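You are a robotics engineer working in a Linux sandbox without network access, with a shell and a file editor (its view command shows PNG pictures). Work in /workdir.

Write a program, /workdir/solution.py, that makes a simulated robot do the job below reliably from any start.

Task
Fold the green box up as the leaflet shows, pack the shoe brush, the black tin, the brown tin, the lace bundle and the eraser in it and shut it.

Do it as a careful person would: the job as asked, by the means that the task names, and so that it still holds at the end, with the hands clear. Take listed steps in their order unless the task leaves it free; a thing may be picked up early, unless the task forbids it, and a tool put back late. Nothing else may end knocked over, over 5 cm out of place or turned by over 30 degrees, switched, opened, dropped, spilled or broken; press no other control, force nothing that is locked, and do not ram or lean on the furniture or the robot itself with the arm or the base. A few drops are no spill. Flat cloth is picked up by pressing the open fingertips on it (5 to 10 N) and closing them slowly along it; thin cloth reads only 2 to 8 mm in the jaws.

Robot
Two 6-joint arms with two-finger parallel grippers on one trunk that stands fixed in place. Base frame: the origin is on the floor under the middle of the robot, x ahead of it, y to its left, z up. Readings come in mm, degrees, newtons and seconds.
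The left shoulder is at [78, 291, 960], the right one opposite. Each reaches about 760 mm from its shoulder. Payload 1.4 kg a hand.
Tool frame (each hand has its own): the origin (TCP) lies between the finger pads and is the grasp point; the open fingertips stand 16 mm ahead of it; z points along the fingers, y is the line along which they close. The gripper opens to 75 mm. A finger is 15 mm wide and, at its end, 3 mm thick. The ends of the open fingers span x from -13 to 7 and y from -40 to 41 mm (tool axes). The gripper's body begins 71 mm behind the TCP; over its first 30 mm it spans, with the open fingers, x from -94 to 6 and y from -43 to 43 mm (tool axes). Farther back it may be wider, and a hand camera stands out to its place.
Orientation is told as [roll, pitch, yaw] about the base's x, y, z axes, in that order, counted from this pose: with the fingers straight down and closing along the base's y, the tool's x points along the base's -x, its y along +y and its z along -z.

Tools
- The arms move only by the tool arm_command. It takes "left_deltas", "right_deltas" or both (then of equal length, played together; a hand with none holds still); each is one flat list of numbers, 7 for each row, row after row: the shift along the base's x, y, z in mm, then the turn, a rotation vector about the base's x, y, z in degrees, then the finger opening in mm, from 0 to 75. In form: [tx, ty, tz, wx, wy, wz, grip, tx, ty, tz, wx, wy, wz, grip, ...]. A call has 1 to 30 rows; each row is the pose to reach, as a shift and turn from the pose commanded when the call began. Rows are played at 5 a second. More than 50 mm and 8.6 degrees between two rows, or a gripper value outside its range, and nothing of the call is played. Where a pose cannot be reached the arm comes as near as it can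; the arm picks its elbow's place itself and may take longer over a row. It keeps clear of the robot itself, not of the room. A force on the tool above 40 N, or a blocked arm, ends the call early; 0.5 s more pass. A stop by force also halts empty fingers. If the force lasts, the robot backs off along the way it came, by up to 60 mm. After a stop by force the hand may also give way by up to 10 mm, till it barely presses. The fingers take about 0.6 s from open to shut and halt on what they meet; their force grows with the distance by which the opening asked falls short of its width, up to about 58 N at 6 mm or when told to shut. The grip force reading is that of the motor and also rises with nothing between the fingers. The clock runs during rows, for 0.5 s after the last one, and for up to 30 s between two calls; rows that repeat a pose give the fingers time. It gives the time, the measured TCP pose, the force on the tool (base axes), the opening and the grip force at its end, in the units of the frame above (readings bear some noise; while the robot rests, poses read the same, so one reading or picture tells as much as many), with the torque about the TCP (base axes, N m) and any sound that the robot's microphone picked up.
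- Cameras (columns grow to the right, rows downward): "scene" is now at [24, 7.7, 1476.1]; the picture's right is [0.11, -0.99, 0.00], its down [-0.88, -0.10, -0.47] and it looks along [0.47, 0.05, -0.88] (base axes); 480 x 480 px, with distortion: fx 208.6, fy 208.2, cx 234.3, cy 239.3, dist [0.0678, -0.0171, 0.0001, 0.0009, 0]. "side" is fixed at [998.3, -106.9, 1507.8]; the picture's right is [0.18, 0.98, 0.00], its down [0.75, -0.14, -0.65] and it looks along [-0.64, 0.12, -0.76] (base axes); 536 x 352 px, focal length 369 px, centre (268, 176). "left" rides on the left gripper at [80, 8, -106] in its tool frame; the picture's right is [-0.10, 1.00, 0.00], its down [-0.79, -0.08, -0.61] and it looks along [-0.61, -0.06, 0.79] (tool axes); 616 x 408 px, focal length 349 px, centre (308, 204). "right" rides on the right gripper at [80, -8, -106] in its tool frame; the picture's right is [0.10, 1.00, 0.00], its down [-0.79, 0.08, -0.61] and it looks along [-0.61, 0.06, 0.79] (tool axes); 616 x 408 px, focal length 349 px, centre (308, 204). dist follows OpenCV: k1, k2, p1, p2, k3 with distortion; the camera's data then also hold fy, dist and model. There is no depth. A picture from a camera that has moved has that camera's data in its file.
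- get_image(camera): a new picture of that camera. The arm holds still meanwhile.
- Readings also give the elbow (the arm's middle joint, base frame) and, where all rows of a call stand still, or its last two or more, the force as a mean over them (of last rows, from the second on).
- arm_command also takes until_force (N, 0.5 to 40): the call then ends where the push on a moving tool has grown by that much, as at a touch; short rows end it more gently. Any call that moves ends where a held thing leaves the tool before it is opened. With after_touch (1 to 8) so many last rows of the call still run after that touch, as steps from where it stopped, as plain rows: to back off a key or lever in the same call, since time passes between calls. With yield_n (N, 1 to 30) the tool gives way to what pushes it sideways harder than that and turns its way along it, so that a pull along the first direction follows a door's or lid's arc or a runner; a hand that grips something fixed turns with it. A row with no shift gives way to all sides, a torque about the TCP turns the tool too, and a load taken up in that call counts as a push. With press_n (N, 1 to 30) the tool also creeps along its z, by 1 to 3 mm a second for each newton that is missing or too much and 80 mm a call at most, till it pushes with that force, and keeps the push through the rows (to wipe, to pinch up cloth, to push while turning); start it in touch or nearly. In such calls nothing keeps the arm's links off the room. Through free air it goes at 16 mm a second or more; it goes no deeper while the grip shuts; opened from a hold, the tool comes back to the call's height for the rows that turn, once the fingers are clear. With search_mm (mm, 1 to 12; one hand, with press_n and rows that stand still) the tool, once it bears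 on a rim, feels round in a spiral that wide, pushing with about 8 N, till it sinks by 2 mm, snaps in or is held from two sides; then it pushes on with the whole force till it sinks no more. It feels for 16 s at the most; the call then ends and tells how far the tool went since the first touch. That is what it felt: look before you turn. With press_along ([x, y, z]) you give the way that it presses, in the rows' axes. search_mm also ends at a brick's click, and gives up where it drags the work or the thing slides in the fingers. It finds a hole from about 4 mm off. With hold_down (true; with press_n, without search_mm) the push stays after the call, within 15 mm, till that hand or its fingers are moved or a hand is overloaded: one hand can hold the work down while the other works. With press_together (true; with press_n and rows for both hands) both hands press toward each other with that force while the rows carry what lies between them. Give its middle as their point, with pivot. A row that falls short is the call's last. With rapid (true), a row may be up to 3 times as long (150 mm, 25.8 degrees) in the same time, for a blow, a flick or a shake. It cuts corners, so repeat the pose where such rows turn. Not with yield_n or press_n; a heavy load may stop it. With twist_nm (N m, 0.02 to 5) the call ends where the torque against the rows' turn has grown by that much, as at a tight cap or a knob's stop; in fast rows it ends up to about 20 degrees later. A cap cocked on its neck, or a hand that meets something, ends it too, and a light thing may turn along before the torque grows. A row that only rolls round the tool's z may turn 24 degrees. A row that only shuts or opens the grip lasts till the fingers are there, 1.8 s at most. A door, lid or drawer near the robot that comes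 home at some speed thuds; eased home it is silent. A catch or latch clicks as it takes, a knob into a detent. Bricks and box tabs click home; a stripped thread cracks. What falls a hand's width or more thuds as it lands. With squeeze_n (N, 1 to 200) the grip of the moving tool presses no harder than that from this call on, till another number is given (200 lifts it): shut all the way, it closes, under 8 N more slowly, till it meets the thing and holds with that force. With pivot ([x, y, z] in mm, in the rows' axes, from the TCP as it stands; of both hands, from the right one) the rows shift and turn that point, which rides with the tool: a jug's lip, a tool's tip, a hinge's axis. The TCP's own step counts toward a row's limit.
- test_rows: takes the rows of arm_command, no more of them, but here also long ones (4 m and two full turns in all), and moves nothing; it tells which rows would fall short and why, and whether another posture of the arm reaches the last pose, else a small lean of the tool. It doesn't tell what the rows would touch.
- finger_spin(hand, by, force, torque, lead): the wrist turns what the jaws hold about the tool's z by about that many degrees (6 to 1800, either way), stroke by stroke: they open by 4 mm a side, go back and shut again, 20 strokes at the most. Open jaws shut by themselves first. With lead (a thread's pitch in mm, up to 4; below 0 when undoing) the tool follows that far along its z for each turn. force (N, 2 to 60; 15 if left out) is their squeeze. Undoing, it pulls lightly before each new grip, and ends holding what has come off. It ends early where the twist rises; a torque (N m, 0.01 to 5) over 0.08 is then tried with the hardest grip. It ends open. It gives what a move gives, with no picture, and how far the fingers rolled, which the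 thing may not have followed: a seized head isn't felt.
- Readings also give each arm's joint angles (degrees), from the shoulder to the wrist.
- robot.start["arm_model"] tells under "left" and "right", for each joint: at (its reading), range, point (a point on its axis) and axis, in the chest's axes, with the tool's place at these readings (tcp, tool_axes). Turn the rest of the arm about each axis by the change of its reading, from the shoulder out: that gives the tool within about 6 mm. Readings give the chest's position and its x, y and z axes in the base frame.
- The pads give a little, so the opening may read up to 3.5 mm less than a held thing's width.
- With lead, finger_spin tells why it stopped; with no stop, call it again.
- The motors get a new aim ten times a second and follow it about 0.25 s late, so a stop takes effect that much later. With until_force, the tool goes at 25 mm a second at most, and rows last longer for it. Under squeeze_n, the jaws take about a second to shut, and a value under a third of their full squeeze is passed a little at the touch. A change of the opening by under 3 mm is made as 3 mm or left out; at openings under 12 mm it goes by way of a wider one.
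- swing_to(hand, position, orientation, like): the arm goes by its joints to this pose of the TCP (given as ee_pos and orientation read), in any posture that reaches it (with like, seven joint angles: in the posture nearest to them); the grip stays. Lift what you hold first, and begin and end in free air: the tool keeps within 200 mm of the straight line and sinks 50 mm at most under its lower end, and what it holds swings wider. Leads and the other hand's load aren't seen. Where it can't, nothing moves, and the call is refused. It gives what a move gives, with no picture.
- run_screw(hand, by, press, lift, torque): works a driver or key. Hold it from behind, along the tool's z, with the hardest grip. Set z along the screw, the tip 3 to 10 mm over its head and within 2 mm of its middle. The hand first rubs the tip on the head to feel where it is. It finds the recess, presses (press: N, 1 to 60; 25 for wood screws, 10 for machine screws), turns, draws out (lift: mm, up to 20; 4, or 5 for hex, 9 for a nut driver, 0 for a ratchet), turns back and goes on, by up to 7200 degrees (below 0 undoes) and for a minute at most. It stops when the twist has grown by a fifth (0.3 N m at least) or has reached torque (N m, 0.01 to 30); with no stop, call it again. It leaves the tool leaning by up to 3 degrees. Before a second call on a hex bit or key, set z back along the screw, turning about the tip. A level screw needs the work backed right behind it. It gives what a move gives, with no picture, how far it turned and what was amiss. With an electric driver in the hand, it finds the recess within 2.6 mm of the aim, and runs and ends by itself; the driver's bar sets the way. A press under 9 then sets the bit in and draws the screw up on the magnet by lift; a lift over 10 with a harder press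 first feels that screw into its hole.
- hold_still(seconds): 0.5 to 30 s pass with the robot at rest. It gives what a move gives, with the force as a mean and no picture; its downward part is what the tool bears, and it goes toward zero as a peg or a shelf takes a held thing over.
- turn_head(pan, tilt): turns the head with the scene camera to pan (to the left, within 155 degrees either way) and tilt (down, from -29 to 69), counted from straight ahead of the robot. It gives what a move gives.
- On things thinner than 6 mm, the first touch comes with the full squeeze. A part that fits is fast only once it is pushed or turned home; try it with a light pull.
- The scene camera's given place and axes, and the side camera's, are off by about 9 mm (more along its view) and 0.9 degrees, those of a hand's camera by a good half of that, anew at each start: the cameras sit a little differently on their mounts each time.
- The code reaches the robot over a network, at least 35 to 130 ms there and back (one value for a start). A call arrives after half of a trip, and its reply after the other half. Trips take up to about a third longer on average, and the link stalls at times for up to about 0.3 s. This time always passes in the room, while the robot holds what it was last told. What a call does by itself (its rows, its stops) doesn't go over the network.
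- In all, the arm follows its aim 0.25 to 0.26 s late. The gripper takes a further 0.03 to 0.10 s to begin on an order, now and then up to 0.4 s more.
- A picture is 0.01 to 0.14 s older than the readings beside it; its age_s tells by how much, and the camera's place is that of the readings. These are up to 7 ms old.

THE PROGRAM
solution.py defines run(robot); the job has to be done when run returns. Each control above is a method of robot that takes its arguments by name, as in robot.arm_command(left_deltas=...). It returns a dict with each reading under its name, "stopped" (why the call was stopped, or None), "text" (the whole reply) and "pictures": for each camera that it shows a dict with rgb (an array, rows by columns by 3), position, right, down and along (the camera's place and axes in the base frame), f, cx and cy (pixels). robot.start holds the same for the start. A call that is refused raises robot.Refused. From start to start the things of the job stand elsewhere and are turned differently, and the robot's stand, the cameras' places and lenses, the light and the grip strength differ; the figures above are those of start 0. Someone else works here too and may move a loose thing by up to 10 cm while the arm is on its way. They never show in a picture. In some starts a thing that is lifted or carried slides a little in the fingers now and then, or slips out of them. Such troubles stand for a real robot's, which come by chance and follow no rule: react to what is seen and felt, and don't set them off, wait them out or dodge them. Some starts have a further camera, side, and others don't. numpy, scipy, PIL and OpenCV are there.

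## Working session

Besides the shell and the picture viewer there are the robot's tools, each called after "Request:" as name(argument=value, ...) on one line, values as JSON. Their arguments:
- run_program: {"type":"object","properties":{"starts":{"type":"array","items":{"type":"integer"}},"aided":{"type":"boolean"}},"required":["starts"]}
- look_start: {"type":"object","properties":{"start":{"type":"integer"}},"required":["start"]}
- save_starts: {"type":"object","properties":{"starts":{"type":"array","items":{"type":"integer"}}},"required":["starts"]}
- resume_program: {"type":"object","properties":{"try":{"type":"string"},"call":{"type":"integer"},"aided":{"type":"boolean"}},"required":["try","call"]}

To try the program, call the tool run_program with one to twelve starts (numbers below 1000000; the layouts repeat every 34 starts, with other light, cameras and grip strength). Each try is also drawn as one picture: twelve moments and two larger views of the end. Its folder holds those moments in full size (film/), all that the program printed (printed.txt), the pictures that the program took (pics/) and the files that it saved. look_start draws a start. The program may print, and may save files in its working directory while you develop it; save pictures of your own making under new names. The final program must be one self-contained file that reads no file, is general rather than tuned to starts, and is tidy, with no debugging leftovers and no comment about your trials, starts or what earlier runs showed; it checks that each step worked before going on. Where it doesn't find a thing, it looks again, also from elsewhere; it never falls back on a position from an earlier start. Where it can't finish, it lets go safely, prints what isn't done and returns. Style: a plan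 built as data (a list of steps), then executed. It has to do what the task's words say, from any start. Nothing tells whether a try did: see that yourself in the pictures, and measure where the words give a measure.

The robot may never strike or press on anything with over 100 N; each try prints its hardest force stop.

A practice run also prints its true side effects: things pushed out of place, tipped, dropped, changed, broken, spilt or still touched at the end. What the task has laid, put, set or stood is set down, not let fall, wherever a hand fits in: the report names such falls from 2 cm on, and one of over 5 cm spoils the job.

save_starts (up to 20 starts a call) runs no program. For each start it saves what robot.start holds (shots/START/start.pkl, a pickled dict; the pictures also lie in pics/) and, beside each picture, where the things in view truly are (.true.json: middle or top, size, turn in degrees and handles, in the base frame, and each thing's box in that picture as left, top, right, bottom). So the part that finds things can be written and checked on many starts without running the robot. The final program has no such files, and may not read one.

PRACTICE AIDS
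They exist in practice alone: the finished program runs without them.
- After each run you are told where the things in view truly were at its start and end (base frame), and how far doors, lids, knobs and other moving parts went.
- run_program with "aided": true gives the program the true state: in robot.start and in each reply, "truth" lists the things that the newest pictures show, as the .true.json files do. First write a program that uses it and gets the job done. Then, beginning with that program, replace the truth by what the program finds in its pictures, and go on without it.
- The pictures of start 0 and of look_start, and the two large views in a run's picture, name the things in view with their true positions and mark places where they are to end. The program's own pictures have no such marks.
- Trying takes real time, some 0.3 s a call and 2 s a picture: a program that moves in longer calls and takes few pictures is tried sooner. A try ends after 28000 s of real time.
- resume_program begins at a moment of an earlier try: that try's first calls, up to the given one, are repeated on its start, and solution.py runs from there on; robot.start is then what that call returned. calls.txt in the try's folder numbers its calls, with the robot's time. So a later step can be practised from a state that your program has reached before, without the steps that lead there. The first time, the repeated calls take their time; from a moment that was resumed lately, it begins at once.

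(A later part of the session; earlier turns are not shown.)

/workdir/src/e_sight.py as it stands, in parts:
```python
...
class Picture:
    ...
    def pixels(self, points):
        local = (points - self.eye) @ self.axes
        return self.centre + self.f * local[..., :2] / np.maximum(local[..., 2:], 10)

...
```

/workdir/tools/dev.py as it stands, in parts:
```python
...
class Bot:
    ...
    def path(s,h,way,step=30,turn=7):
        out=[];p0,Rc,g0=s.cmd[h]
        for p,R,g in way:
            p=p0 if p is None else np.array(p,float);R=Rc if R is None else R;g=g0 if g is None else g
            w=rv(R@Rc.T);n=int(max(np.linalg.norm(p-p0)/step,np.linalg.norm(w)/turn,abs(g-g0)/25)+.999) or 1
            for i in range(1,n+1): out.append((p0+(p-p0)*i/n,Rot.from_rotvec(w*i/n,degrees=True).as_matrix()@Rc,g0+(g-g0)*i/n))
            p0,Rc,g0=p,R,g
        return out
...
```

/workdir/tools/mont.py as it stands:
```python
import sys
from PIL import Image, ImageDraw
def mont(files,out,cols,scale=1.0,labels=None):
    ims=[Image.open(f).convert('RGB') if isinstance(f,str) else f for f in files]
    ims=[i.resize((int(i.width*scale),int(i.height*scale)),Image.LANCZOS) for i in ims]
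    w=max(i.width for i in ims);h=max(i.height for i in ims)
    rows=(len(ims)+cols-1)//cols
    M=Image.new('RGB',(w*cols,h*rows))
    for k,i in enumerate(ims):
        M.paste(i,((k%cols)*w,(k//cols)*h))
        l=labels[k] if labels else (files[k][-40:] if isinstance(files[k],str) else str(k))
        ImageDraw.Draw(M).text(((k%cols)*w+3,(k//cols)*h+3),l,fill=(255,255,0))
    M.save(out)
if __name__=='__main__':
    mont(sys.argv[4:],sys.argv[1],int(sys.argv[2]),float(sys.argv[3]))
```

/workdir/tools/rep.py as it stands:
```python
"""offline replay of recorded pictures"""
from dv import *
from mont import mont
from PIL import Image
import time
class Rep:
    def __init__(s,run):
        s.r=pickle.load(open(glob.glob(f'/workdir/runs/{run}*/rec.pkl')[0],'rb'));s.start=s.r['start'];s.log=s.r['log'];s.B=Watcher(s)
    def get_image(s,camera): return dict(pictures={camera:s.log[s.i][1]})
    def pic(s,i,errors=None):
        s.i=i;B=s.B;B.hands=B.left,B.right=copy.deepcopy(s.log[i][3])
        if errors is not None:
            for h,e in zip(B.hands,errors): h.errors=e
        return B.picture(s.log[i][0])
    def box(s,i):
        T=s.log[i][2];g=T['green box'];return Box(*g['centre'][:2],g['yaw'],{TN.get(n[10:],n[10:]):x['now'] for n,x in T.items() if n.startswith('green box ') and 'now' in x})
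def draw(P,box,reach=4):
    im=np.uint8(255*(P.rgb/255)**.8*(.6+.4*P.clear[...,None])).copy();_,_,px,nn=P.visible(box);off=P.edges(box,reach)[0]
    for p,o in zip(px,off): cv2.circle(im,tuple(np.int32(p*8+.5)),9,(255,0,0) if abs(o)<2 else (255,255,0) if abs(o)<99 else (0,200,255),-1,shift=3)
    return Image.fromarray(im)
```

View /workdir/v/a.png

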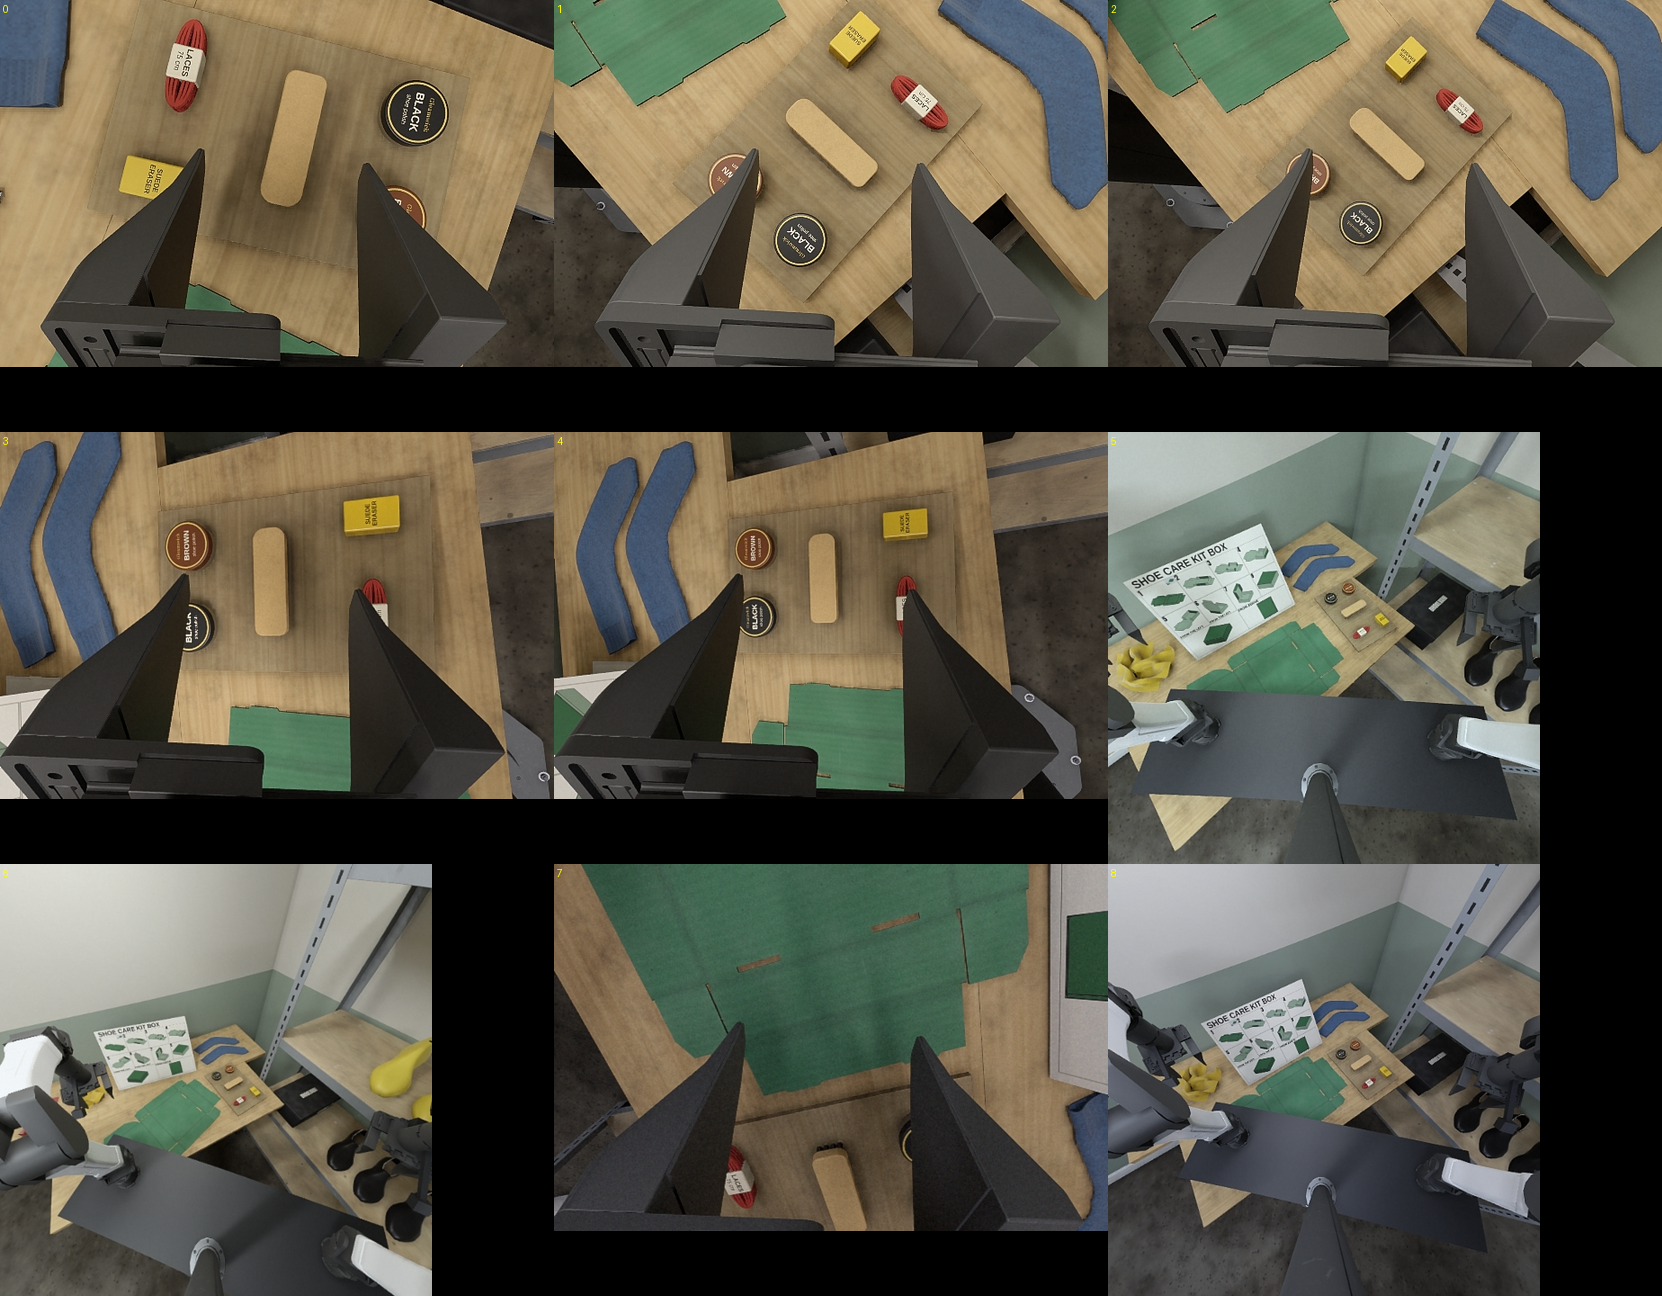

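```bash
cd /workdir; cat > /tmp/t.py <<'E'
import sys,json;sys.path.insert(0,'/workdir/tools')
from rep import *
np.set_printoptions(precision=2)
out={}
for s,k in (('068_start8',[-3,-2,-1,19]),('067_start12',[-2,-1]),('068_start7',[-1]),('068_start27',[-1]),('068_start5',[-1]),('068_start20',[-1]),('068_start33',[-1])):
    R=Rep(s);R.B.head=R.r['state']['head'];T=R.log[-1][2]
    for i in range(len(R.log)): R.pic(i) if i%3==0 else 0
    for i in k:
        P=R.pic(i)
        for n,pts in (('shoe brush',[(u,0) for u in range(-40,41,10)]),('black tin',[(19*cos(a),19*sin(a)) for a in range(0,360,20)]),('brown tin',[(19*cos(a),19*sin(a)) for a in range(0,360,20)]),('lace bundle',[(u,v) for u in(-26,-22,22,26) for v in(-3,0,3)]),('lace bundle',[(u,v) for u in(-8,0,8) for v in(-8,0,8)]),('eraser',[(u,v) for u in(-9,0,9) for v in(-18,-14,14,18)]),('goods board',[(u,v) for u in(-70,0,70) for v in(-50,45)])):
            t=T[n];p=np.r_[t['centre'][:2],t['foot_top_z'][1]]+np.c_[pts,np.zeros(len(pts))]@rot(t['yaw']*Z).T;px=P.pixels(p);ok=P.at(P.clear,px)>.9
            if ok.sum()>3:
                r,g,b=(np.median(P.at(c,px[ok])) for c in P.colours);out.setdefault((n+str(len(pts)),R.log[i][0]),[]).append((g,r-g,g-b))
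for k,v in sorted(out.items()): print(k,np.min(v,0),np.median(v,0),np.max(v,0))
E
python3 /tmp/t.py
```

```text
('black tin18', 'right') [-1.08  0.08  0.03] [-0.69  0.08  0.12] [-0.4   0.09  0.28]
('black tin18', 'scene') [-0.68  0.08  0.12] [-0.62  0.12  0.25] [-0.57  0.18  0.29]
('brown tin18', 'right') [-0.41  0.23  0.28] [-0.3   0.23  0.29] [-0.12  0.27  0.42]
('brown tin18', 'scene') [-0.47  0.33  0.39] [-0.43  0.37  0.45] [-0.29  0.41  0.5 ]
('eraser12', 'right') [0.15 0.12 0.71] [0.22 0.14 0.79] [0.31 0.17 1.34]
('eraser12', 'scene') [-0.05  0.16  0.86] [0.13 0.18 0.95] [0.29 0.21 1.01]
('goods board6', 'right') [-0.24  0.14  0.25] [-0.16  0.15  0.26] [-0.04  0.16  0.3 ]
('goods board6', 'scene') [-0.09  0.14  0.25] [-0.06  0.16  0.29] [0.05 0.17 0.33]
('lace bundle12', 'right') [-1.01  0.46  0.13] [-0.71  0.74  0.19] [-0.38  0.97  0.22]
('lace bundle12', 'scene') [-0.67  0.37  0.14] [-0.45  0.54  0.22] [-0.26  0.65  0.28]
('lace bundle9', 'right') [-0.01  0.04  0.05] [0.38 0.04 0.06] [0.41 0.06 0.1 ]
('lace bundle9', 'scene') [-0.04  0.08  0.09] [0.14 0.14 0.15] [0.27 0.32 0.21]
('shoe brush9', 'right') [0.05 0.15 0.3 ] [0.14 0.17 0.33] [0.19 0.18 0.35]
('shoe brush9', 'scene') [0.18 0.16 0.3 ] [0.21 0.18 0.34] [0.24 0.19 0.36]
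```

```bash
cd /workdir; tail -1 runs/066_start12/calls.txt; awk '{c[$4]++} END{for(k in c)print k,c[k]}' runs/066_start12/calls.txt; ls runs | tr '\n' ' ' | cut -c1-1200; for r in 052 053 054 055 056 057 058; do echo "== $r"; cat runs/${r}_start12/solution.py | tail -n +3 | cut -c1-260; done
```

```text
491 1003.7 s get_image
get_image 166
hold_still 22
arm_command 303
003_start0 004_start0 005_start0 005_start12 006_start0 006_start12 007_start12 008_start12 009_start12 010_start12 011_start12 012_start12 013_start12 014_start12 015_start12 016_start12 017_start12 018_start12 019_start12 020_start12 021_start12 022_start12 023_start12 024_start12 025_start12 026_start12 027_start12 028_start12 029_start12 030_start12 031_start12 032_start12 033_start12 034_start12 035_start12 036_start12 037_start12 038_start12 039_start12 040_start12 041_start12 042_start12 043_start12 044_start12 045_start12 046_start12 047_start12 048_start12 049_start12 050_start12 051_start12 052_start12 053_start12 054_start12 055_start12 056_start12 057_start12 058_start12 059_start12 060_start12 061_start12 062_start12 063_start12 064_start12 065_start12 066_start12 067_start12 067_start5 068_start0 068_start14 068_start20 068_start27 068_start33 068_start5 068_start7 068_start8 
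== 052
def run(robot):
    B=D(robot,12);B.see(show=[])
    b=B.box;explain(B,roll_moves(b),(b.x,b.y,b.yaw),FRONTSPOTS,18)
    roll(B)
== 053
def run(robot):
    B=D(robot,12);h=B.right
    b=Box(345,108,47,{'left':82,'right':82,'left front ear':86,'right front ear':86,'right back ear':86,'front':49,'top':7,'inner':1})
    m=rolling(b,-60,-1,20);W=m.parts['push'];V=m.parts['roll']
    sh=['front','top','inner','left','right','left front ear','right front ear']
    def go(i,f=1):
        p,R,g,w=W[i];B.work(h,[(p,R,g,w*f)],5);B.say(h,f'{i} {f}',0*Z);B.see('',show=sh,full=('scene',))
    go(13);go(14);go(12,.5);go(11,.3);go(14);go(15);go(12,.4);go(15);go(16);go(12,.4);go(16)
== 054
def run(robot):
    B=D(robot,12);h=B.right
    b=Box(345,108,47,{'left':82,'right':82,'left front ear':86,'right front ear':86,'right back ear':86,'front':49,'top':7,'inner':1})
    m=rolling(b,-60,-1,20);W=m.parts['push']+m.parts['roll']+m.parts['pinch']
    sh=['front','top','inner','left','right','left front ear','right front ear']
    def go(ws,tag=''):
        B.work(h,ws,5,rest=2);B.say(h,tag,0*Z);B.see('',show=sh)
    for i in(17,19,21,23,25): go(W[i:i+2],str(i))
    p,R,g,w=W[-1]
    for f in(8,16): go([way(p,R,0,-f*Z,0*Z)],f'down{f}')
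    go([way(p,R,0,tip=0*Z)]);go([way(p,R,25,tip=0*Z)],'open');go(m.parts['away']);B.unhold();B.see(show=sh,full=('scene',))
== 055
def run(robot):
    r=robot.start;print(r['text']);print(r['stopped'])
    r=robot.hold_still(seconds=1);print(r['left_force'],r['right_force'],r['left_ee_pos'],r['right_grip_width'])
    r=robot.arm_command(left_deltas=[0,0,0,0,0,0,0]*3);print(r['left_force'],r['right_force'],r['left_ee_pos'],r['right_grip_width'])
== 056
def run(robot):
    B=D(robot,12);h=B.right
    b=Box(345,108,47,{'left':82,'right':82,'left front ear':86,'right front ear':86,'right back ear':86,'front':49,'top':7,'inner':1})
    m=rolling(b,-60,-1,20);W=m.parts['push']+m.parts['roll']+m.parts['pinch']
    sh=['front','top','inner','left','right','left front ear','right front ear']
    def go(ws,tag=''):
        B.work(h,ws,5,rest=2);B.say(h,tag,0*Z);B.see('',show=sh)
    for i in(17,19,21,23,25): go(W[i:i+2],str(i))
    p,R,g,w=W[-1]
    for f in(8,16): go([way(p,R,0,-f*Z,0*Z)],f'down{f}')
    go([way(p,R,0,tip=0*Z)]);go([way(p,R,25,tip=0*Z)],'open');go(m.parts['away']);B.unhold();B.see(show=sh,full=('scene',))
== 057
def run(robot):
    B=D(robot,12);h=B.right;o=B.left;b=B.box
    sh=['front','top','inner','left','right','left front ear','right front ear']
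    B.unhold()
    others=h.balls(h.actual(),10.)[None];C=[]
    for u in(20,40,60,80):
        for lean in(-30,-20,-10,0,10,20,30):
            for f in(1,-1):
                for tw in(-40,-20,0,20,40):
                    R=b.R@attitude(-Z*cos(lean)+X*sin(lean),f*Y*cos(tw)+X*sin(tw))
                    tip=lowest(R,fingers(0));w=way(b.place((u,-87,58)),R,0,-25*Z,tip);a=o.solve(*w[:2])
                    if o.room(a)<3: continue
                    aim=o.aim(a,o.torques(a,w[3]))
                    sc=min(3*o.room(aim),3*o.slack(a,aim),B.clearance(o,a[None],0.,[],others)[0],between(o.balls(aim,0.)[None],others)[0]-10,30)-abs(tw)/5-abs(lean)/10
                    C.append((sc,u,lean,f,tw,R,tip))
    sc,u,lean,f,tw,R,tip=max(C,key=lambda c:c[0]);print(sc,u,lean,f,tw)
    P=b.place((u,-87,58))
    B.travel(o,o.solve(*way(P+25*Z,R,0,tip=tip)[:2]),0,b.blocks())
    p,Rh=h.pose(h.target);B.move({h:[(p,Rh,12,np.zeros(6))]},rest=3);B.say(h,'',0*Z);B.see('loose',show=sh)
    B.move({o:[way(P+2*Z,R,0,tip=tip)]},step=6)
    for F in(4,10,16,22,28):
        B.move({o:[way(P-2*Z,R,0,-F*Z,tip)]},step=3,rest=3);B.say(o,F,tip);B.see('',show=sh)
    B.move({o:[way(P,R,0,tip=tip),way(P+30*Z,R,0,tip=tip)]},step=6);B.see('off',show=sh)
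    B.move({h:[(p,Rh,30,np.zeros(6))]},rest=3);B.move({h:[(p+70*Z,Rh,30,np.zeros(6))]},step=12);B.see('end',show=sh)
== 058
def run(robot):
    B=D(robot,12);h=B.right;o=B.left;b=B.box
    sh=['front','top','inner','left','right','left front ear','right front ear']
    p,Rh=h.pose(h.target);po,R=o.pose(o.target);tip=lowest(R,fingers(0));P=po+R@tip
    for sq in(6,12):
        h.grip=0
        B.move({h:[(p,Rh,0,np.zeros(6))]},rest=8,squeeze_n=sq);B.say(h,sq,0*Z);B.see('',show=sh);B.say(o,'',tip);print()
    B.move({o:[way(P,R,0,-28*Z,tip)]},step=3,rest=3);B.say(o,28,tip);B.see('',show=sh)
    B.move({h:[(p,Rh,20,np.zeros(6))]},rest=3,squeeze_n=200);B.see('open',show=sh)
    B.move({o:[way(P,R,0,tip=tip),way(P+30*Z,R,0,tip=tip)]},step=6);B.see('off',show=sh)
```

```bash
cd /workdir; for r in 052 053 056 057 058; do echo "== $r"; cut -c1-250 runs/${r}_start12/printed.txt | sed 's/  */ /g' | tail -22; done
```

```text
== 052
resumed 0.7
#1 345.0 108.0 47.0 (0, 741.0) 
r (0, -1, 20) 45 J4 holds 564 [20. 40.] room 24 twist 65 apart [38, 46, 33]
r (30, -1, 20) 45 J4 holds 564 [-20. 40.] room 29 twist 58 apart [29, 44, 27]
r (-30, -1, 20) 43 J4 holds 564 [20. 40.] room 24 twist 54 apart [35, 46, 34]
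r (-60, -1, 20) 41 J4 holds 564 [-60. 40.] room 30 twist 73 apart [29, 28, 31]
 plan 25.9 right (-60, -1, 20) (array([-60., 40., 3.]), np.int64(259))
 r at [ -67.9 -107.9 109.8] err [-2.7 -2. -2.7] rot [-0.6 0.6 -0.4] push [ 0. 3. -0.4] g 58.0 #2 345.0 108.0 47.0 (0, 741.0) left=80.5 inner=6.5 left front ear=95.7 top=14.2 front=91.2 right front ear=96.9
 r at [-68.1 -83.3 88.9] err [-2.9 2. -8.3] rot [0.1 0.5 0.2] push [-1.2 2.7 -2.6] g 58.0 #3 345.0 108.0 47.0 (0, 741.0) left front ear=109.9 left=80.3 top=53.9 inner=12.5 front=93.2 right front ear=114.6
 r at [-68.5 -81.9 82.4] err [-3.3 -5.5 7.3] rot [-0.9 0.3 -0.4] push [ 1.8 -0. -11.1] g 58.0 #4 345.0 108.0 47.0 (0, 741.0) left front ear=111.8 left=82.1 top=61.3 inner=17.2 front=92.9 right front ear=113.1
 r at [-68.6 -80.4 75.3] err [-3.3 -5.7 21.5] rot [-0.2 -0.1 -0.4] push [ 4.7 -3.9 -17.4] g 48.7 #5 345.0 108.0 47.0 (0, 741.0) left front ear=110.9 left=85.2 top=60.3 inner=32.4 front=91.6 right front ear=112.5
 r at [-68.2 -74.8 73.6] err [-3. 3. 35.6] rot [ 1. -0.2 -0. ] push [ 7.7 -0.8 -22. ] g 31.0 #6 345.0 108.0 47.0 (0, 741.0) left front ear=109.9 left=85.9 top=55.4 inner=42.2 front=91.2 right front ear=111.5
 r at [-65.5 -83.6 75.9] err [-0.3 3.7 44.7] rot [ 1.5 -0.9 -0.3] push [ 9.3 -0.9 -22.6] g 12.5 #7 345.0 108.0 47.0 (0, 741.0) left front ear=104.3 left=85.7 top=56.8 inner=42.8 front=90.0 right front ear=94.9
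 r at [-61.5 -85.9 77.3] err [ 4. 2.1 45.3] rot [ 1.1 -1.8 0.1] push [ 8.9 -0.7 -21.8] g 0.0 #8 pinch 345.0 109.0 47.0 (0, 741.0) left front ear=98.0 left=84.4 top=61.0 inner=33.0 front=89.5 right front ear=95.2
#9 end 345.0 109.0 47.0 (0, 741.0) left front ear=86.7 left=81.5 inner=28.7 top=36.7 front=75.8 right front ear=87.0
== 053
resumed 0.7
13 1 r at [-68.3 -81.7 82.3] err [-3.1 -5.3 7.3] rot [-0.9 0.3 -0.2] push [ 1.8 -0.1 -11. ] g 58.0 #1 345.0 108.0 47.0 (0, 741.0) front=92.9 inner=19.4 left=82.0 lfe=111.5 rfe=112.9 top=59.5
14 1 r at [-68.1 -81.8 80.5] err [-2.9 -5.7 10.8] rot [-0.8 0.1 -0.3] push [ 2.5 -1.1 -12.7] g 58.0 #2 345.0 108.0 47.0 (0, 741.0) front=92.7 inner=24.2 left=82.5 lfe=111.6 rfe=113.1 top=58.4
12 0.5 r at [-68.2 -82. 82.6] err [-3. -4.5 1.5] rot [-0.8 0.6 -0.2] push [ 0.9 0.9 -5. ] g 58.0 #3 345.0 108.0 47.0 (0, 741.0) front=92.1 inner=18.7 left=82.6 lfe=106.9 rfe=107.3 top=60.1
11 0.3 r at [-68.2 -83.6 86.7] err [-2.9 -4.2 -0.1] rot [-0.9 0.6 -0.1] push [ 0.6 1.2 -2.7] g 58.0 #4 345.0 108.0 47.0 (0, 741.0) front=91.7 inner=17.2 left=82.6 lfe=102.0 rfe=101.9 top=56.3
14 1 r at [-68.5 -82.8 76.7] err [-3.2 -6.7 7. ] rot [-1.1 0.2 -0.5] push [ 1.7 -0.8 -10.9] g 58.0 #5 345.0 108.0 47.0 (0, 741.0) front=91.4 inner=44.2 left=82.9 lfe=100.1 rfe=100.0 top=49.3
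15 1 r at [-68.4 -84.8 74. ] err [-3.2 -8.3 9.7] rot [-1.4 0.2 -0.7] push [ 2.3 -1.6 -12.1] g 58.0 #6 345.0 108.0 47.0 (0, 741.0) front=91.3 inner=52.4 left=83.5 lfe=99.2 rfe=99.2 top=47.2
12 0.4 r at [-68.1 -82.5 78.6] err [-2.9 -5. -2.5] rot [-1. 0.6 -0.5] push [ 0.1 1.1 -2.3] g 58.0 #7 345.0 108.0 47.0 (0, 741.0) front=91.0 inner=38.5 left=83.4 lfe=96.3 rfe=96.5 top=51.7
15 1 r at [-68.6 -86.5 67.2] err [ -3.3 -10. 2.9] rot [-2.1 0.1 -0.6] push [ 0.8 -1. -8.6] g 58.0 #8 345.0 108.0 47.0 (0, 741.0) front=90.8 inner=69.0 left=83.9 lfe=94.4 rfe=94.4 top=47.0
16 1 r at [-68.5 -89.3 62.7] err [ -3.3 -11.7 3.8] rot [-2.2 0.4 -1. ] push [ 1.1 -1.8 -8.9] g 58.3 #9 345.0 108.0 47.0 (0, 741.0) front=90.7 inner=75.4 left=84.5 lfe=93.8 rfe=93.8 top=47.8
12 0.4 r at [-68. -81.3 78.2] err [-2.8 -3.8 -2.9] rot [-0.9 0.6 -0.2] push [-0. 0.9 -2. ] g 58.3 #10 345.0 108.0 47.0 (0, 741.0) front=87.6 inner=51.7 left=83.2 lfe=90.1 rfe=89.6 top=44.5
16 1 r at [-68.6 -87.2 60.9] err [-3.4 -9.6 2. ] rot [-1.9 0.3 -0.7] push [ 0.7 -2.1 -8. ] g 58.3 #11 345.0 108.0 47.0 (0, 741.0) front=88.9 inner=79.0 left=84.0 lfe=91.2 rfe=91.2 top=44.9
== 056
resumed 0.7
17 r at [-67.8 -77.8 47.4] err [-2.5 -3.6 -1.9] rot [-0.8 0.2 -0.6] push [-0.2 -2.2 -5.1] g 43.5 #1 345.0 108.0 47.0 (0, 741.0) front=88.0 inner=90.4 left=84.9 lfe=89.3 right=84.9 top=46.0
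19 r at [-68. -77.5 39.4] err [-2.7 -1.7 -1.9] rot [-0.4 0.2 -0.2] push [-0.2 0.1 -3.8] g 32.2 #2 345.0 108.0 47.0 (0, 741.0) front=88.6 inner=99.1 left=86.1 lfe=89.4 right=86.1 top=49.9
21 r at [-67.4 -81.3 35.8] err [-2.2 -1.4 0.3] rot [ 0. 0.1 -0.1] push [ 0.2 -0. -3.3] g 24.1 #3 345.0 109.0 47.0 (0, 741.0) front=89.4 inner=106.2 left=87.0 lfe=89.9 right=87.0 top=53.3
23 r at [-67.6 -87.2 31.8] err [-1.6 -1.8 -0.2] rot [ 0.1 0.3 -0. ] push [ 0.2 0.1 -1.3] g 14.5 #4 346.0 108.0 47.0 (0, 741.0) front=90.0 inner=117.5 left=87.6 lfe=89.7 right=87.7 top=54.6
25 r at [-67.7 -88.4 31.4] err [-1.5 -1.1 -0.6] rot [-0.2 0.1 0.1] push [0. 0.2 0.2] g 8.1 #5 346.0 108.0 47.0 (0, 741.0) front=90.5 inner=121.8 left=87.8 lfe=90.0 right=87.8 top=57.6
down8 r at [-67.6 -88.7 31.7] err [-1.5 -1.4 -0.4] rot [-0.1 0. 0.2] push [ 0. 0.2 -8. ] g 8.1 #6 346.0 108.0 47.0 (0, 741.0) front=90.5 inner=121.4 left=87.8 lfe=90.0 right=87.8 top=58.0
down16 r at [-67.3 -88.8 32. ] err [-1.1 -1.6 0. ] rot [-0.1 0. 0.2] push [ 0.1 0.2 -16.2] g 8.1 #7 346.0 108.0 47.0 (0, 741.0) front=90.5 inner=121.0 left=87.9 lfe=90.0 right=87.9 top=58.4
 r at [-67.7 -88.9 31.6] err [-1.5 -1.6 -0.4] rot [-0.1 -0. 0.1] push [-0. 0.2 0.1] g 8.1 #8 346.0 108.0 47.0 (0, 741.0) front=90.5 inner=120.9 left=87.9 lfe=90.0 right=87.9 top=58.5
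open r at [-67.4 -85.7 31.6] err [-1.2 1.6 -0.4] rot [ 1. -0.1 0.5] push [-0.1 -0.6 0.1] g 25.2 #9 346.0 108.0 47.0 (0, 741.0) front=89.4 inner=112.2 left=87.7 lfe=89.5 right=87.7 top=51.1
 r at [-66.1 -89.7 95.3] err [ 0. -2.5 0.3] rot [ 0.1 -0. -0. ] push [ 0.1 0.2 -0.1] g 24.6 #10 346.0 108.0 47.0 (0, 741.0) front=53.4 inner=71.5 left=81.5 lfe=86.3 rfe=86.7 top=32.4
#11 346.0 108.0 47.0 (0, 741.0) front=53.4 inner=71.5 left=81.5 lfe=86.3 rfe=86.7 top=32.4
== 057
resumed 1.3
29.0 80 -10 1 0
 r at [-67.5 -88.5 31.7] err [-1.4 -1.2 -0.3] rot [ 0. -0. 0.1] push [-0. 0.1 0. ] g 11.3 #1 loose 346.0 107.0 47.0 (0, 741.0) front=90.4 inner=120.7 left=87.7 lfe=89.9 right=87.7 top=55.2
4 l at [ 85.3 -86.2 57.9] err [4.6 0.1 1.9] rot [-2. -1. -0.5] push [-0.9 1. -3.7] g 0.0 #2 346.0 107.0 47.0 (0, 741.0) front=90.4 inner=119.5 left=87.8 lfe=89.9 right=87.8 top=57.1
10 l at [ 85.6 -86.1 57. ] err [4.9 0.3 1. ] rot [-2.1 -1.1 -0.5] push [-0.9 0.8 -9.4] g 0.0 #3 346.0 107.0 47.0 (0, 741.0) front=90.3 inner=118.2 left=87.9 lfe=89.9 right=87.9 top=58.8
16 l at [ 85.8 -86. 55.9] err [ 5. 0.3 -0.1] rot [-2. -1.1 -0.6] push [ -0.8 0.6 -15.2] g 0.0 #4 346.0 107.0 47.0 (0, 742.0) front=90.2 inner=112.4 left=88.1 lfe=89.8 right=88.1 top=65.2
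22 l at [ 85.7 -86. 54.8] err [ 5. 0.3 -1.2] rot [-1.9 -1.2 -0.6] push [ -0.7 0.5 -20.9] g 0.0 #5 346.0 107.0 47.0 (0, 742.0) front=90.0 inner=108.5 left=88.3 lfe=89.6 right=88.3 top=69.4
28 l at [ 85.3 -84.4 52.6] err [ 4.6 2. -3.4] rot [-1.6 -1. -0.6] push [ -0.6 0.4 -26.3] g 0.0 #6 346.0 107.0 47.0 (0, 742.0) front=89.9 inner=108.4 left=88.3 lfe=89.6 right=88.3 top=69.6
#7 off 346.0 107.0 47.0 (0, 741.0) front=89.9 inner=110.0 left=88.2 lfe=89.6 right=88.2 top=67.7
#8 end 349.0 95.0 47.0 (12, 779.0) front=87.7 inner=97.0 left=87.6 lfe=89.4 right=87.6 top=51.1
== 058
resumed 0.2
6 r at [-66.7 -87.7 31.4] err [-1.3 -1.1 -0.6] rot [ 0.1 -0. 0.2] push [-0.1 0.1 0.2] g 8.7 #1 346.0 108.0 47.0 (0, 742.0) front=90.0 inner=109.1 left=88.4 lfe=89.6 right=88.4 top=71.0
 l at [ 85. -86.9 54.7] err [ 5. 0.1 -1.3] rot [-1.9 -1.2 -0.6] push [ -0.7 0.5 -20.8] g 0.0 
12 r at [-67.5 -88.4 31.4] err [-1.3 -1.1 -0.6] rot [ 0.1 -0. 0.2] push [-0.1 0.1 0.2] g 8.7 #2 346.0 108.0 47.0 (0, 742.0) front=90.0 inner=109.1 left=88.4 lfe=89.6 right=88.4 top=71.1
 l at [ 85. -86.9 54.7] err [ 5. 0.1 -1.3] rot [-1.9 -1.2 -0.6] push [ -0.7 0.5 -20.8] g 0.0 
28 l at [ 84.5 -85. 52.1] err [ 4.5 2. -3.9] rot [-1.6 -1. -0.6] push [ -0.6 0.4 -26.1] g 0.0 #3 346.0 108.0 47.0 (0, 742.0) front=90.0 inner=108.9 left=88.4 lfe=89.6 right=88.4 top=71.2
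 !! ['heard: click, click']
#4 open 346.0 108.0 47.0 (0, 742.0) front=90.0 inner=92.0 left=89.1 lfe=89.6 right=89.1 top=88.5
#5 off 346.0 108.0 47.0 (0, 742.0) front=89.5 inner=91.4 left=89.2 lfe=89.6 right=89.2 top=87.9
```

```bash
cd /workdir; for r in 039 040 041 051; do echo "== $r"; tail -n +3 runs/${r}_start12/solution.py | cut -c1-200| tail -8; cut -c1-210 runs/${r}_start12/printed.txt | sed 's/  */ /g' | grep -v "^ *$" | tail -22; done
```

```text
== 039
def run(robot):
    B=D(robot,12);B.see()
    B.slide(345,108,64);b=B.box;B.see()
    side(B,'left')
resumed 0.3
#1 336.0 113.0 54.0 (0, 742.0) right=82.4 right front ear=-1.1 right back ear=-1.2
 lag [(array([ 60., -175., 3.]), array([-0., -1., 0.])), (array([-60., 120., 3.]), array([-4.8, -5.2, -0. ]))]
 lag [(array([ 60., -175., 3.]), array([-0.2, -1.6, 0. ])), (array([-60., 120., 3.]), array([-4.9, -3.3, -0. ]))]
 lag [(array([ 60., -175., 3.]), array([-0.4, -1.9, 0. ])), (array([-60., 120., 3.]), array([-4.8, -2.1, -0. ]))]
 lag [(array([ 60., -175., 3.]), array([-0.3, -1.9, 0. ])), (array([-60., 120., 3.]), array([-4.4, -1.9, -0. ]))]
#2 346.0 110.0 61.0 (0, 742.0) right front ear=-1.1
 plan 13.4 right (array([-154.4, -70. ]), -1, 0) (array([ 40., -20., 3.]), np.int64(281))
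lift 0 r at [-149.2 -72.7 22.4] err [ 2.8 -2.7 3.2] rot [-0.6 -0.2 0.1] push [11.5 0.6 0.6] g 51.3 #3 lift 0 346.0 110.0 62.0 (0, 741.0) right=82.2 left=22.8 right front ear=-1.1 right back ear=-1.1
#4 ease 0 346.0 110.0 62.0 (0, 741.0) right=82.2 left=7.7 right front ear=-1.1 right back ear=-1.1
lift 1 r at [-125.5 -70.8 49.4] err [15.7 -3.3 9.6] rot [-0.7 -3.3 -0.1] push [ 5.7 0.2 -1. ] g 50.8 #5 lift 1 347.0 110.0 62.0 (0, 741.0) right=82.2 left=64.1 right front ear=-1.1 right back ear=-1.1
#6 ease 1 347.0 110.0 62.0 (0, 741.0) right=82.2 left=33.0 right front ear=-1.1 right back ear=-1.1
lift 2 r at [-72.4 -70.4 30.4] err [-6.7 -2.4 7.9] rot [-0.2 1.5 -0.1] push [ 3.7 0.7 -7.3] g 50.8 #7 lift 2 347.0 110.0 62.0 (0, 741.0) left front ear=-6.0 right=82.2 left=137.6 right front ear=-1.1 right 
#8 ease 2 347.0 110.0 62.0 (0, 741.0) left front ear=-1.3 right=82.2 left=81.3 right front ear=-1.1 right back ear=-1.1
#9 end 347.0 110.0 62.0 (0, 741.0) right=82.2 left front ear=-1.3 left=81.3 right front ear=-1.1 right back ear=-1.1
== 040
def run(robot):
    B=D(robot,12);B.see()
    for n in('right front ear','left front ear','right back ear','left back ear'):
        try: ear(B,n)
        except Trouble as e: print(n,e)
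resumed 0.7
#1 347.0 110.0 62.0 (0, 741.0) right=82.2 left front ear=-1.3 left=81.3 right front ear=-1.1 right back ear=-1.1
 plan 28.3 left (100, 0, 0) (array([-50., 50., 3.]), np.int64(200))
half l at [ 103.4 -127.6 49.7] err [ 5.6 1.9 -1.5] rot [ 0.7 -0.5 0.3] push [-2.3 0.7 0.6] g 0.0 #2 half 347.0 110.0 62.0 (0, 742.0) right front ear=12.9 right=98.2
top l at [103.1 -71.8 59.5] err [ 21. -22.5 6.2] rot [-5.1 -4.8 0.2] push [-4.1 3.6 -1. ] g 0.0 #3 top 346.0 110.0 62.0 (0, 742.0) right front ear=9.6 right=106.9
#4 end 346.0 110.0 62.0 (0, 741.0) right front ear=1.4 right=82.5
 plan 28.4 right (100, 0, 0) (array([ 0., 118., 3.]), np.int64(388))
half r at [ -96.5 -128.7 52.7] err [2.1 1.1 1.3] rot [ 0.1 -0.1 0.2] push [ 1.3 0.8 -0.2] g 0.0 #5 half 346.0 110.0 62.0 (0, 742.0) left front ear=24.9 left=92.1
top r at [-85.4 -49.6 52.5] err [-2.4 -0.7 -1.3] rot [-0.2 0.4 -0.2] push [-0.6 0.8 0.3] g 0.0 #6 top 346.0 110.0 62.0 (0, 741.0) left front ear=147.9 left=78.6
#7 end 346.0 110.0 62.0 (0, 742.0) left front ear=87.7 left=77.3
 plan 14.9 left (40, 15, -20) (array([0., 0., 3.]), np.int64(210))
half l at [118.6 145.2 49.3] err [-1.2 -1.8 -0.3] rot [-0.7 0.4 0.3] push [-0.9 -0.5 1.4] g 0.0 #8 half 346.0 110.0 62.0 (0, 741.0) right back ear=42.7 right=82.4
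top l at [104.2 86.5 52.7] err [3.5 7.5 0.4] rot [ 2.4 -1.1 0.3] push [ 1.1 -4.4 -2.3] g 0.0 #9 top 346.0 110.0 62.0 (0, 741.0) right back ear=151.0 right=66.6
#10 end 346.0 110.0 62.0 (0, 741.0) right back ear=88.6 right=67.1
left back ear the hands find no room to work
== 041
def run(robot):
    B=D(robot,12);layout(B,12);B.see()
    for n in('right front ear','left front ear','right back ear'):
        for k in range(2):
            try:
                if B.box.folds[n]<80: ear(B,n)
            except Trouble as e: print(n,e);return
top l at [ 60.2 -85.1 44.6] err [-0.4 -1. -1.4] rot [-0.1 -0.1 -0.4] push [0. 0.2 0.7] g 2.0 #4 top 347.0 110.0 62.0 (0, 741.0) right front ear=95.5 right=86.9
#5 end 347.0 110.0 62.0 (0, 741.0) right front ear=55.3 right=82.6
 plan 14.2 left (array([ 143., -132.]), array([-1., -0.]), 1, 146) (array([-50., 50., 3.]), np.int64(153))
shut l at [ 72.8 -112.7 43.4] err [ 1.8 0.3 -3.9] rot [ 0.1 -0.4 0.2] push [-0.1 0.6 1.6] g 2.0 #6 shut 347.0 110.0 62.0 (0, 741.0) right front ear=55.0 right=82.9
half l at [ 65. -75. 42.2] err [ 2.3 -0.7 -3.6] rot [-0.4 -0.7 -0.2] push [-0.3 0.6 1.7] g 2.0 #7 half 346.0 110.0 62.0 (0, 741.0) right front ear=108.3 right=86.9
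top l at [ 82.1 -53.6 41.2] err [ 1.8 -1.2 -3.5] rot [-0.3 -0.8 -0. ] push [-0.4 0.4 1.7] g 2.0 #8 top 346.0 111.0 62.0 (0, 741.0) right front ear=146.1 right=87.1
#9 end 346.0 111.0 62.0 (0, 741.0) right front ear=86.7 right=82.7
 plan 28.6 right (array([-143., -132.]), array([ 1. , -0.3]), 1, 146) (array([-50., 50., 3.]), np.int64(272))
shut r at [-108.6 -131.5 40.8] err [ 0.2 0.5 -1.5] rot [0.3 0.1 0. ] push [-0.3 -0.1 0.7] g 2.0 #10 shut 346.0 111.0 62.0 (0, 741.0) left front ear=-1.6 left=80.9
half r at [ -69.2 -113. 44.4] err [ 0.2 1.5 -1. ] rot [0.3 0.2 0.3] push [-0. -0.2 0.3] g 2.0 #11 half 346.0 111.0 62.0 (0, 741.0) left front ear=52.6 left=86.0
top r at [-79.2 -52.2 44.5] err [ 0.6 -0.7 -0.2] rot [ 0.1 -0.4 0.2] push [-0.2 0.1 0.2] g 2.0 #12 top 346.0 111.0 62.0 (0, 741.0) left front ear=145.6 left=85.6
#13 end 346.0 111.0 62.0 (0, 741.0) left front ear=86.3 left=81.5
 plan 2.7 left (array([143., 132.]), array([-1., 0.]), -1, 120) (array([ -50., -175., 3.]), np.int64(188))
shut l at [106.9 134.4 40. ] err [-0.6 2.4 -2.5] rot [ 0.7 -0.1 0.1] push [ 0. -0.4 3.1] g 2.0 #14 shut 346.0 111.0 62.0 (0, 742.0) right back ear=-1.1 right=82.6
half l at [ 68.1 116.9 43.8] err [-1.7 1.8 -1.5] rot [0.1 0.1 0.1] push [0.6 0.1 2.3] g 2.0 #15 half 346.0 111.0 62.0 (0, 743.0) right back ear=51.3 right=86.2
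top l at [64.7 65.1 44.5] err [-1.6 -0.9 -1.1] rot [-0.6 0.2 -0.2] push [0.9 1. 2.3] g 2.0 #16 top 346.0 111.0 62.0 (0, 743.0) right back ear=119.1 right=86.2
#17 end 346.0 111.0 62.0 (0, 742.0) right back ear=70.0 right=82.9
 plan 13.2 left (array([143., 132.]), array([-1., 0.]), 1, 146) (array([ -50., -175., 3.]), np.int64(188))
shut l at [ 64. 103.2 44.5] err [-1.6 0.2 -3.3] rot [-0.3 0.7 -0.2] push [0.1 1.3 5.5] g 2.0 #18 shut 346.0 111.0 62.0 (0, 742.0) right back ear=69.4 right=82.8
half l at [67.6 62.8 45. ] err [-0.1 -1.1 -0.5] rot [0.2 0.2 0.3] push [0.1 0.1 0.3] g 2.0 #19 half 346.0 111.0 62.0 (1, 744.0) right back ear=122.7 right=86.3
top l at [80.1 50.6 43.4] err [ 0.2 -0.9 -1.2] rot [ 0.2 -0.1 0.2] push [-0.2 0.1 0.9] g 2.0 #20 top 346.0 111.0 62.0 (1, 743.0) right back ear=145.6 right=86.3
#21 end 346.0 111.0 62.0 (0, 742.0) right back ear=86.3 right=82.9
== 051
def run(robot):
    B=D(robot,12);B.see(show=[])
    lift(B,'front',front_moves(B.box),FRONTSPOTS,3)
resumed 0.0
#1 345.0 109.0 47.0 (0, 742.0) 
 plan 19.8 right (array([ -85. , -203.3]), -1, 0) (array([-60., 0., 3.]), np.int64(415))
meet 0 r at [ -85.7 -199.2 0.7] err [-0.7 4.1 0.7] rot [ 1.5 -0.3 -0.3] push [-0.2 8.6 -3.3] g 51.0 
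lift 0 r at [ -85.9 -183.4 52.3] err [-0.9 5.8 0.9] rot [ 0.8 0.4 -0.1] push [ 0. 8.6 -3. ] g 50.8 #2 lift 0 345.0 109.0 47.0 (0, 741.0) inner=14.3 top=18.5 front=12.8
#3 ease 0 345.0 109.0 47.0 (0, 741.0) inner=-1.5 top=3.7 front=-0.0
lift 1 r at [ -86.2 -145.2 93.9] err [-1.2 7.5 1.2] rot [1.2 0.5 0.2] push [ 0.2 2.8 -0.6] g 50.5 #4 lift 1 345.0 109.0 47.0 (0, 741.0) inner=9.6 top=16.8 front=47.2
#5 ease 1 345.0 109.0 47.0 (0, 741.0) inner=1.0 top=6.3 front=19.9
lift 2 r at [-87.4 -73.5 98.1] err [-2.4 2.9 -1.9] rot [ 0.9 0.3 -0. ] push [0.1 2. 0.4] g 50.5 #6 lift 2 345.0 109.0 47.0 (0, 741.0) inner=7.3 top=15.0 front=91.1
#7 ease 2 345.0 109.0 47.0 (0, 741.0) inner=1.2 top=6.7 front=48.8
#8 end 345.0 108.0 47.0 (0, 741.0) left=80.7 left front ear=86.3 inner=1.2 left back ear=-1.1 top=6.7 front=48.8 right back ear=86.1 right=82.1
```

```bash
cd /workdir; tail -n +3 runs/066_start12/solution.py | cut -c1-200| tail -8; cut -c1-250 runs/066_start12/printed.txt | sed 's/  */ /g' | grep -v "^ *$" | tail -26;  cut -c1-250 runs/060_start12/printed.txt | sed 's/  */ /g' | grep -v "^ *$" | tail -12
```

```text
def run(robot):
    B=D(robot,12); B.box=B.box.folded({'back':43})
    wing(B,'right wing'); wing(B,'left wing'); tuck(B)
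    B.see('before',show=['left wing','right wing','tuck','back','lid'],full=('scene','left','right'))
    shut(B)
 plan 30.0 right ('left', -40, -30, -1) None
shut r at [-102.3 31.7 33. ] err [-1. -0.3 -3.3] rot [-0.3 0.2 -0.1] push [-0.2 -0.2 1.1] g 2.0 #15 shut 509.0 55.0 24.0 (0, 742.0) 
 r at [-145.7 109.8 35.3] err [-1.2 -1.6 -3.1] rot [-0.1 0.3 -0.2] push [-0.3 -0.2 1. ] g 2.0 #16 back 433.0 64.0 -1.0 (0, 742.0) 
#17 end 433.0 64.0 -1.0 (0, 741.0) 
 plan 25.7 left (array([-40, 345]), array([ 0.3, -0.9]), -1, 130, {'back': 22}) (array([101.5, -40. , 54.5]), np.int64(188))
shut l at [-41.6 241.8 201.1] err [-1.6 0.4 -2.2] rot [-0.5 0.5 -0. ] push [0.1 0.3 0.6] g 2.0 #18 shut 433.0 64.0 -1.0 (0, 742.0) lid=17.9 tuck=-7.0
half l at [-42.2 240.2 192.7] err [-2.2 -1.1 0.7] rot [-0.4 0.4 0.4] push [ 0.6 1.9 -0.9] g 2.0 #19 half 433.0 64.0 -1.0 (0, 741.0) lid=21.1 tuck=44.0
top l at [-39.9 245.7 139.4] err [ 0.1 -0. 1.7] rot [0.2 0.1 0.2] push [ 0.8 0.6 -0.1] g 2.0 #20 top 433.0 64.0 -1.0 (0, 741.0) lid=18.3 tuck=129.4
#21 end 433.0 65.0 -1.0 (0, 741.0) lid=18.6 tuck=75.9
#22 before 433.0 65.0 -1.0 (0, 741.0) back=36.7 lw=93.7 lid=18.6 rw=94.8 tuck=75.9
 survey 8 -> 20 [361.8 200.2 22.4]
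 plan 30.0 left ('left', -40, -15, 1) None
shut l at [-102.4 38.3 37.1] err [-1.1 2.4 -0.8] rot [ 0.5 0.1 -0. ] push [-0.1 -0.6 0.6] g 2.0 #23 shut 430.0 65.0 -1.0 (0, 741.0) 
 l at [-178.3 125.5 38.4] err [-0.6 -1.2 -1.6] rot [-0. 0.1 -0. ] push [ 0.2 -0. 1. ] g 2.0 #24 back 361.0 196.0 22.0 (1, 743.0) 
#25 end 361.0 196.0 22.0 (0, 741.0) 
 plan 22.8 left (0, -1, 0, -10) (array([-90., -89., 56.]), np.int64(341))
over l at [ 1.9 -30.9 162.7] err [ 1.9 -5.3 -3.6] rot [-1.1 -0.2 0.3] push [ 0.1 -1.1 0.3] g 74.5 #26 over 361.0 196.0 22.0 (0, 742.0) back=90.2 lw=93.7 lid=39.0 rw=94.8 tuck=75.9
over l at [ 2. -62. 123.] err [ 2. -2.5 -2.1] rot [-0.7 -0.2 0.6] push [-0.1 -1. -1.2] g 74.5 #27 over 361.0 196.0 22.0 (0, 742.0) back=90.1 lw=93.7 lid=59.0 rw=94.8 tuck=75.9
hook l at [ -2. -60.3 107.5] err [-2. 7. 1.9] rot [ 2.2 0.2 -0.6] push [-0.1 -2.5 -2.1] g 69.6 #28 hook 357.0 194.0 20.0 (0, 741.0) back=87.3 lw=93.7 lid=67.6 rw=94.8 tuck=80.6
hook l at [ 7.1 -62.9 91.2] err [ 0.4 -0.8 -5.5] rot [-0.3 -0. -0.3] push [ 0.1 -1. 0.3] g 47.0 #29 hook 358.0 194.0 20.0 (0, 741.0) back=90.4 lw=93.7 lid=76.2 rw=94.8 tuck=104.7
enter l at [ 7.1 -65.4 77.2] err [ 1.4 -2.1 -9.1] rot [-0.7 -0.3 0.2] push [ 0.1 -0.9 -3.4] g 45.2 #30 enter 358.0 194.0 20.0 (0, 741.0) back=89.8 lw=93.7 lid=83.0 rw=94.8 tuck=101.1
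down l at [ 5.6 -73.9 78.9] err [-0.6 2. -8. ] rot [ 0.8 0.4 -0.2] push [ 0.1 -0.8 -1.3] g 74.8 #31 down 364.0 167.0 22.0 (0, 741.0) back=87.2 lw=93.6 lid=86.8 rw=94.6 tuck=91.1
down l at [ 7.1 -42.1 75.4] err [-0.9 2.7 -4.1] rot [ 0.7 -0. -0.1] push [-0.2 -0.5 -3.1] g 74.8 #32 down 364.0 167.0 22.0 (0, 741.0) back=88.3 lw=93.6 lid=93.9 rw=94.6 tuck=86.0
press l at [ 7.6 -41.4 74.8] err [-0.5 3.5 -4.6] rot [ 0.6 -0.1 -0.1] push [ -0.4 -1.7 -11.7] g 74.8 #33 press 364.0 167.0 22.0 (0, 741.0) back=88.0 lw=93.6 lid=94.2 rw=94.6 tuck=85.6
away l at [ 9.5 -44.9 129.9] err [ 1.4 -0.1 0.5] rot [ 0. -0. -0.2] push [-0.1 -0.2 -0.5] g 74.8 #34 away 364.0 167.0 22.0 (0, 741.0) back=88.1 lw=93.6 lid=94.4 rw=94.6 tuck=85.4
#35 end 364.0 167.0 22.0 (0, 741.0) back=87.8 lw=93.6 lid=94.4 rw=94.6 tuck=85.4
resumed 1.4
 plan 21.0 left ('tuck', array([-60., 362.]), -1, 0, -20, 40) (array([-101.5, -40. , 54.5]), np.int64(317))
 l at [-54.7 175.5 243.9] err [ 5.3 -1.3 -8. ] rot [ 1. -2.2 0.5] push [-1.4 1.1 4.9] g 74.8 #1 487.0 41.0 41.0 (0, 741.0) lid=4.3 tuck=0.4
 l at [-54. 22.6 267.8] err [ 6. -1.2 -8.4] rot [ 0.8 -2.4 0.4] push [-1.5 -0.3 2.4] g 75.1 #2 487.0 41.0 41.0 (0, 742.0) back=90.5 lid=11.4 tuck=0.4
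 l at [-54. -65.7 225.7] err [ 6. -1.6 -8.9] rot [ 0.6 -2.5 0.5] push [-1.4 -0.2 1.3] g 74.8 #3 487.0 41.0 41.0 (0, 742.0) back=90.5 lid=40.7 tuck=0.4
#4 end 488.0 42.0 41.0 (0, 741.0) lid=19.5 tuck=0.4
```

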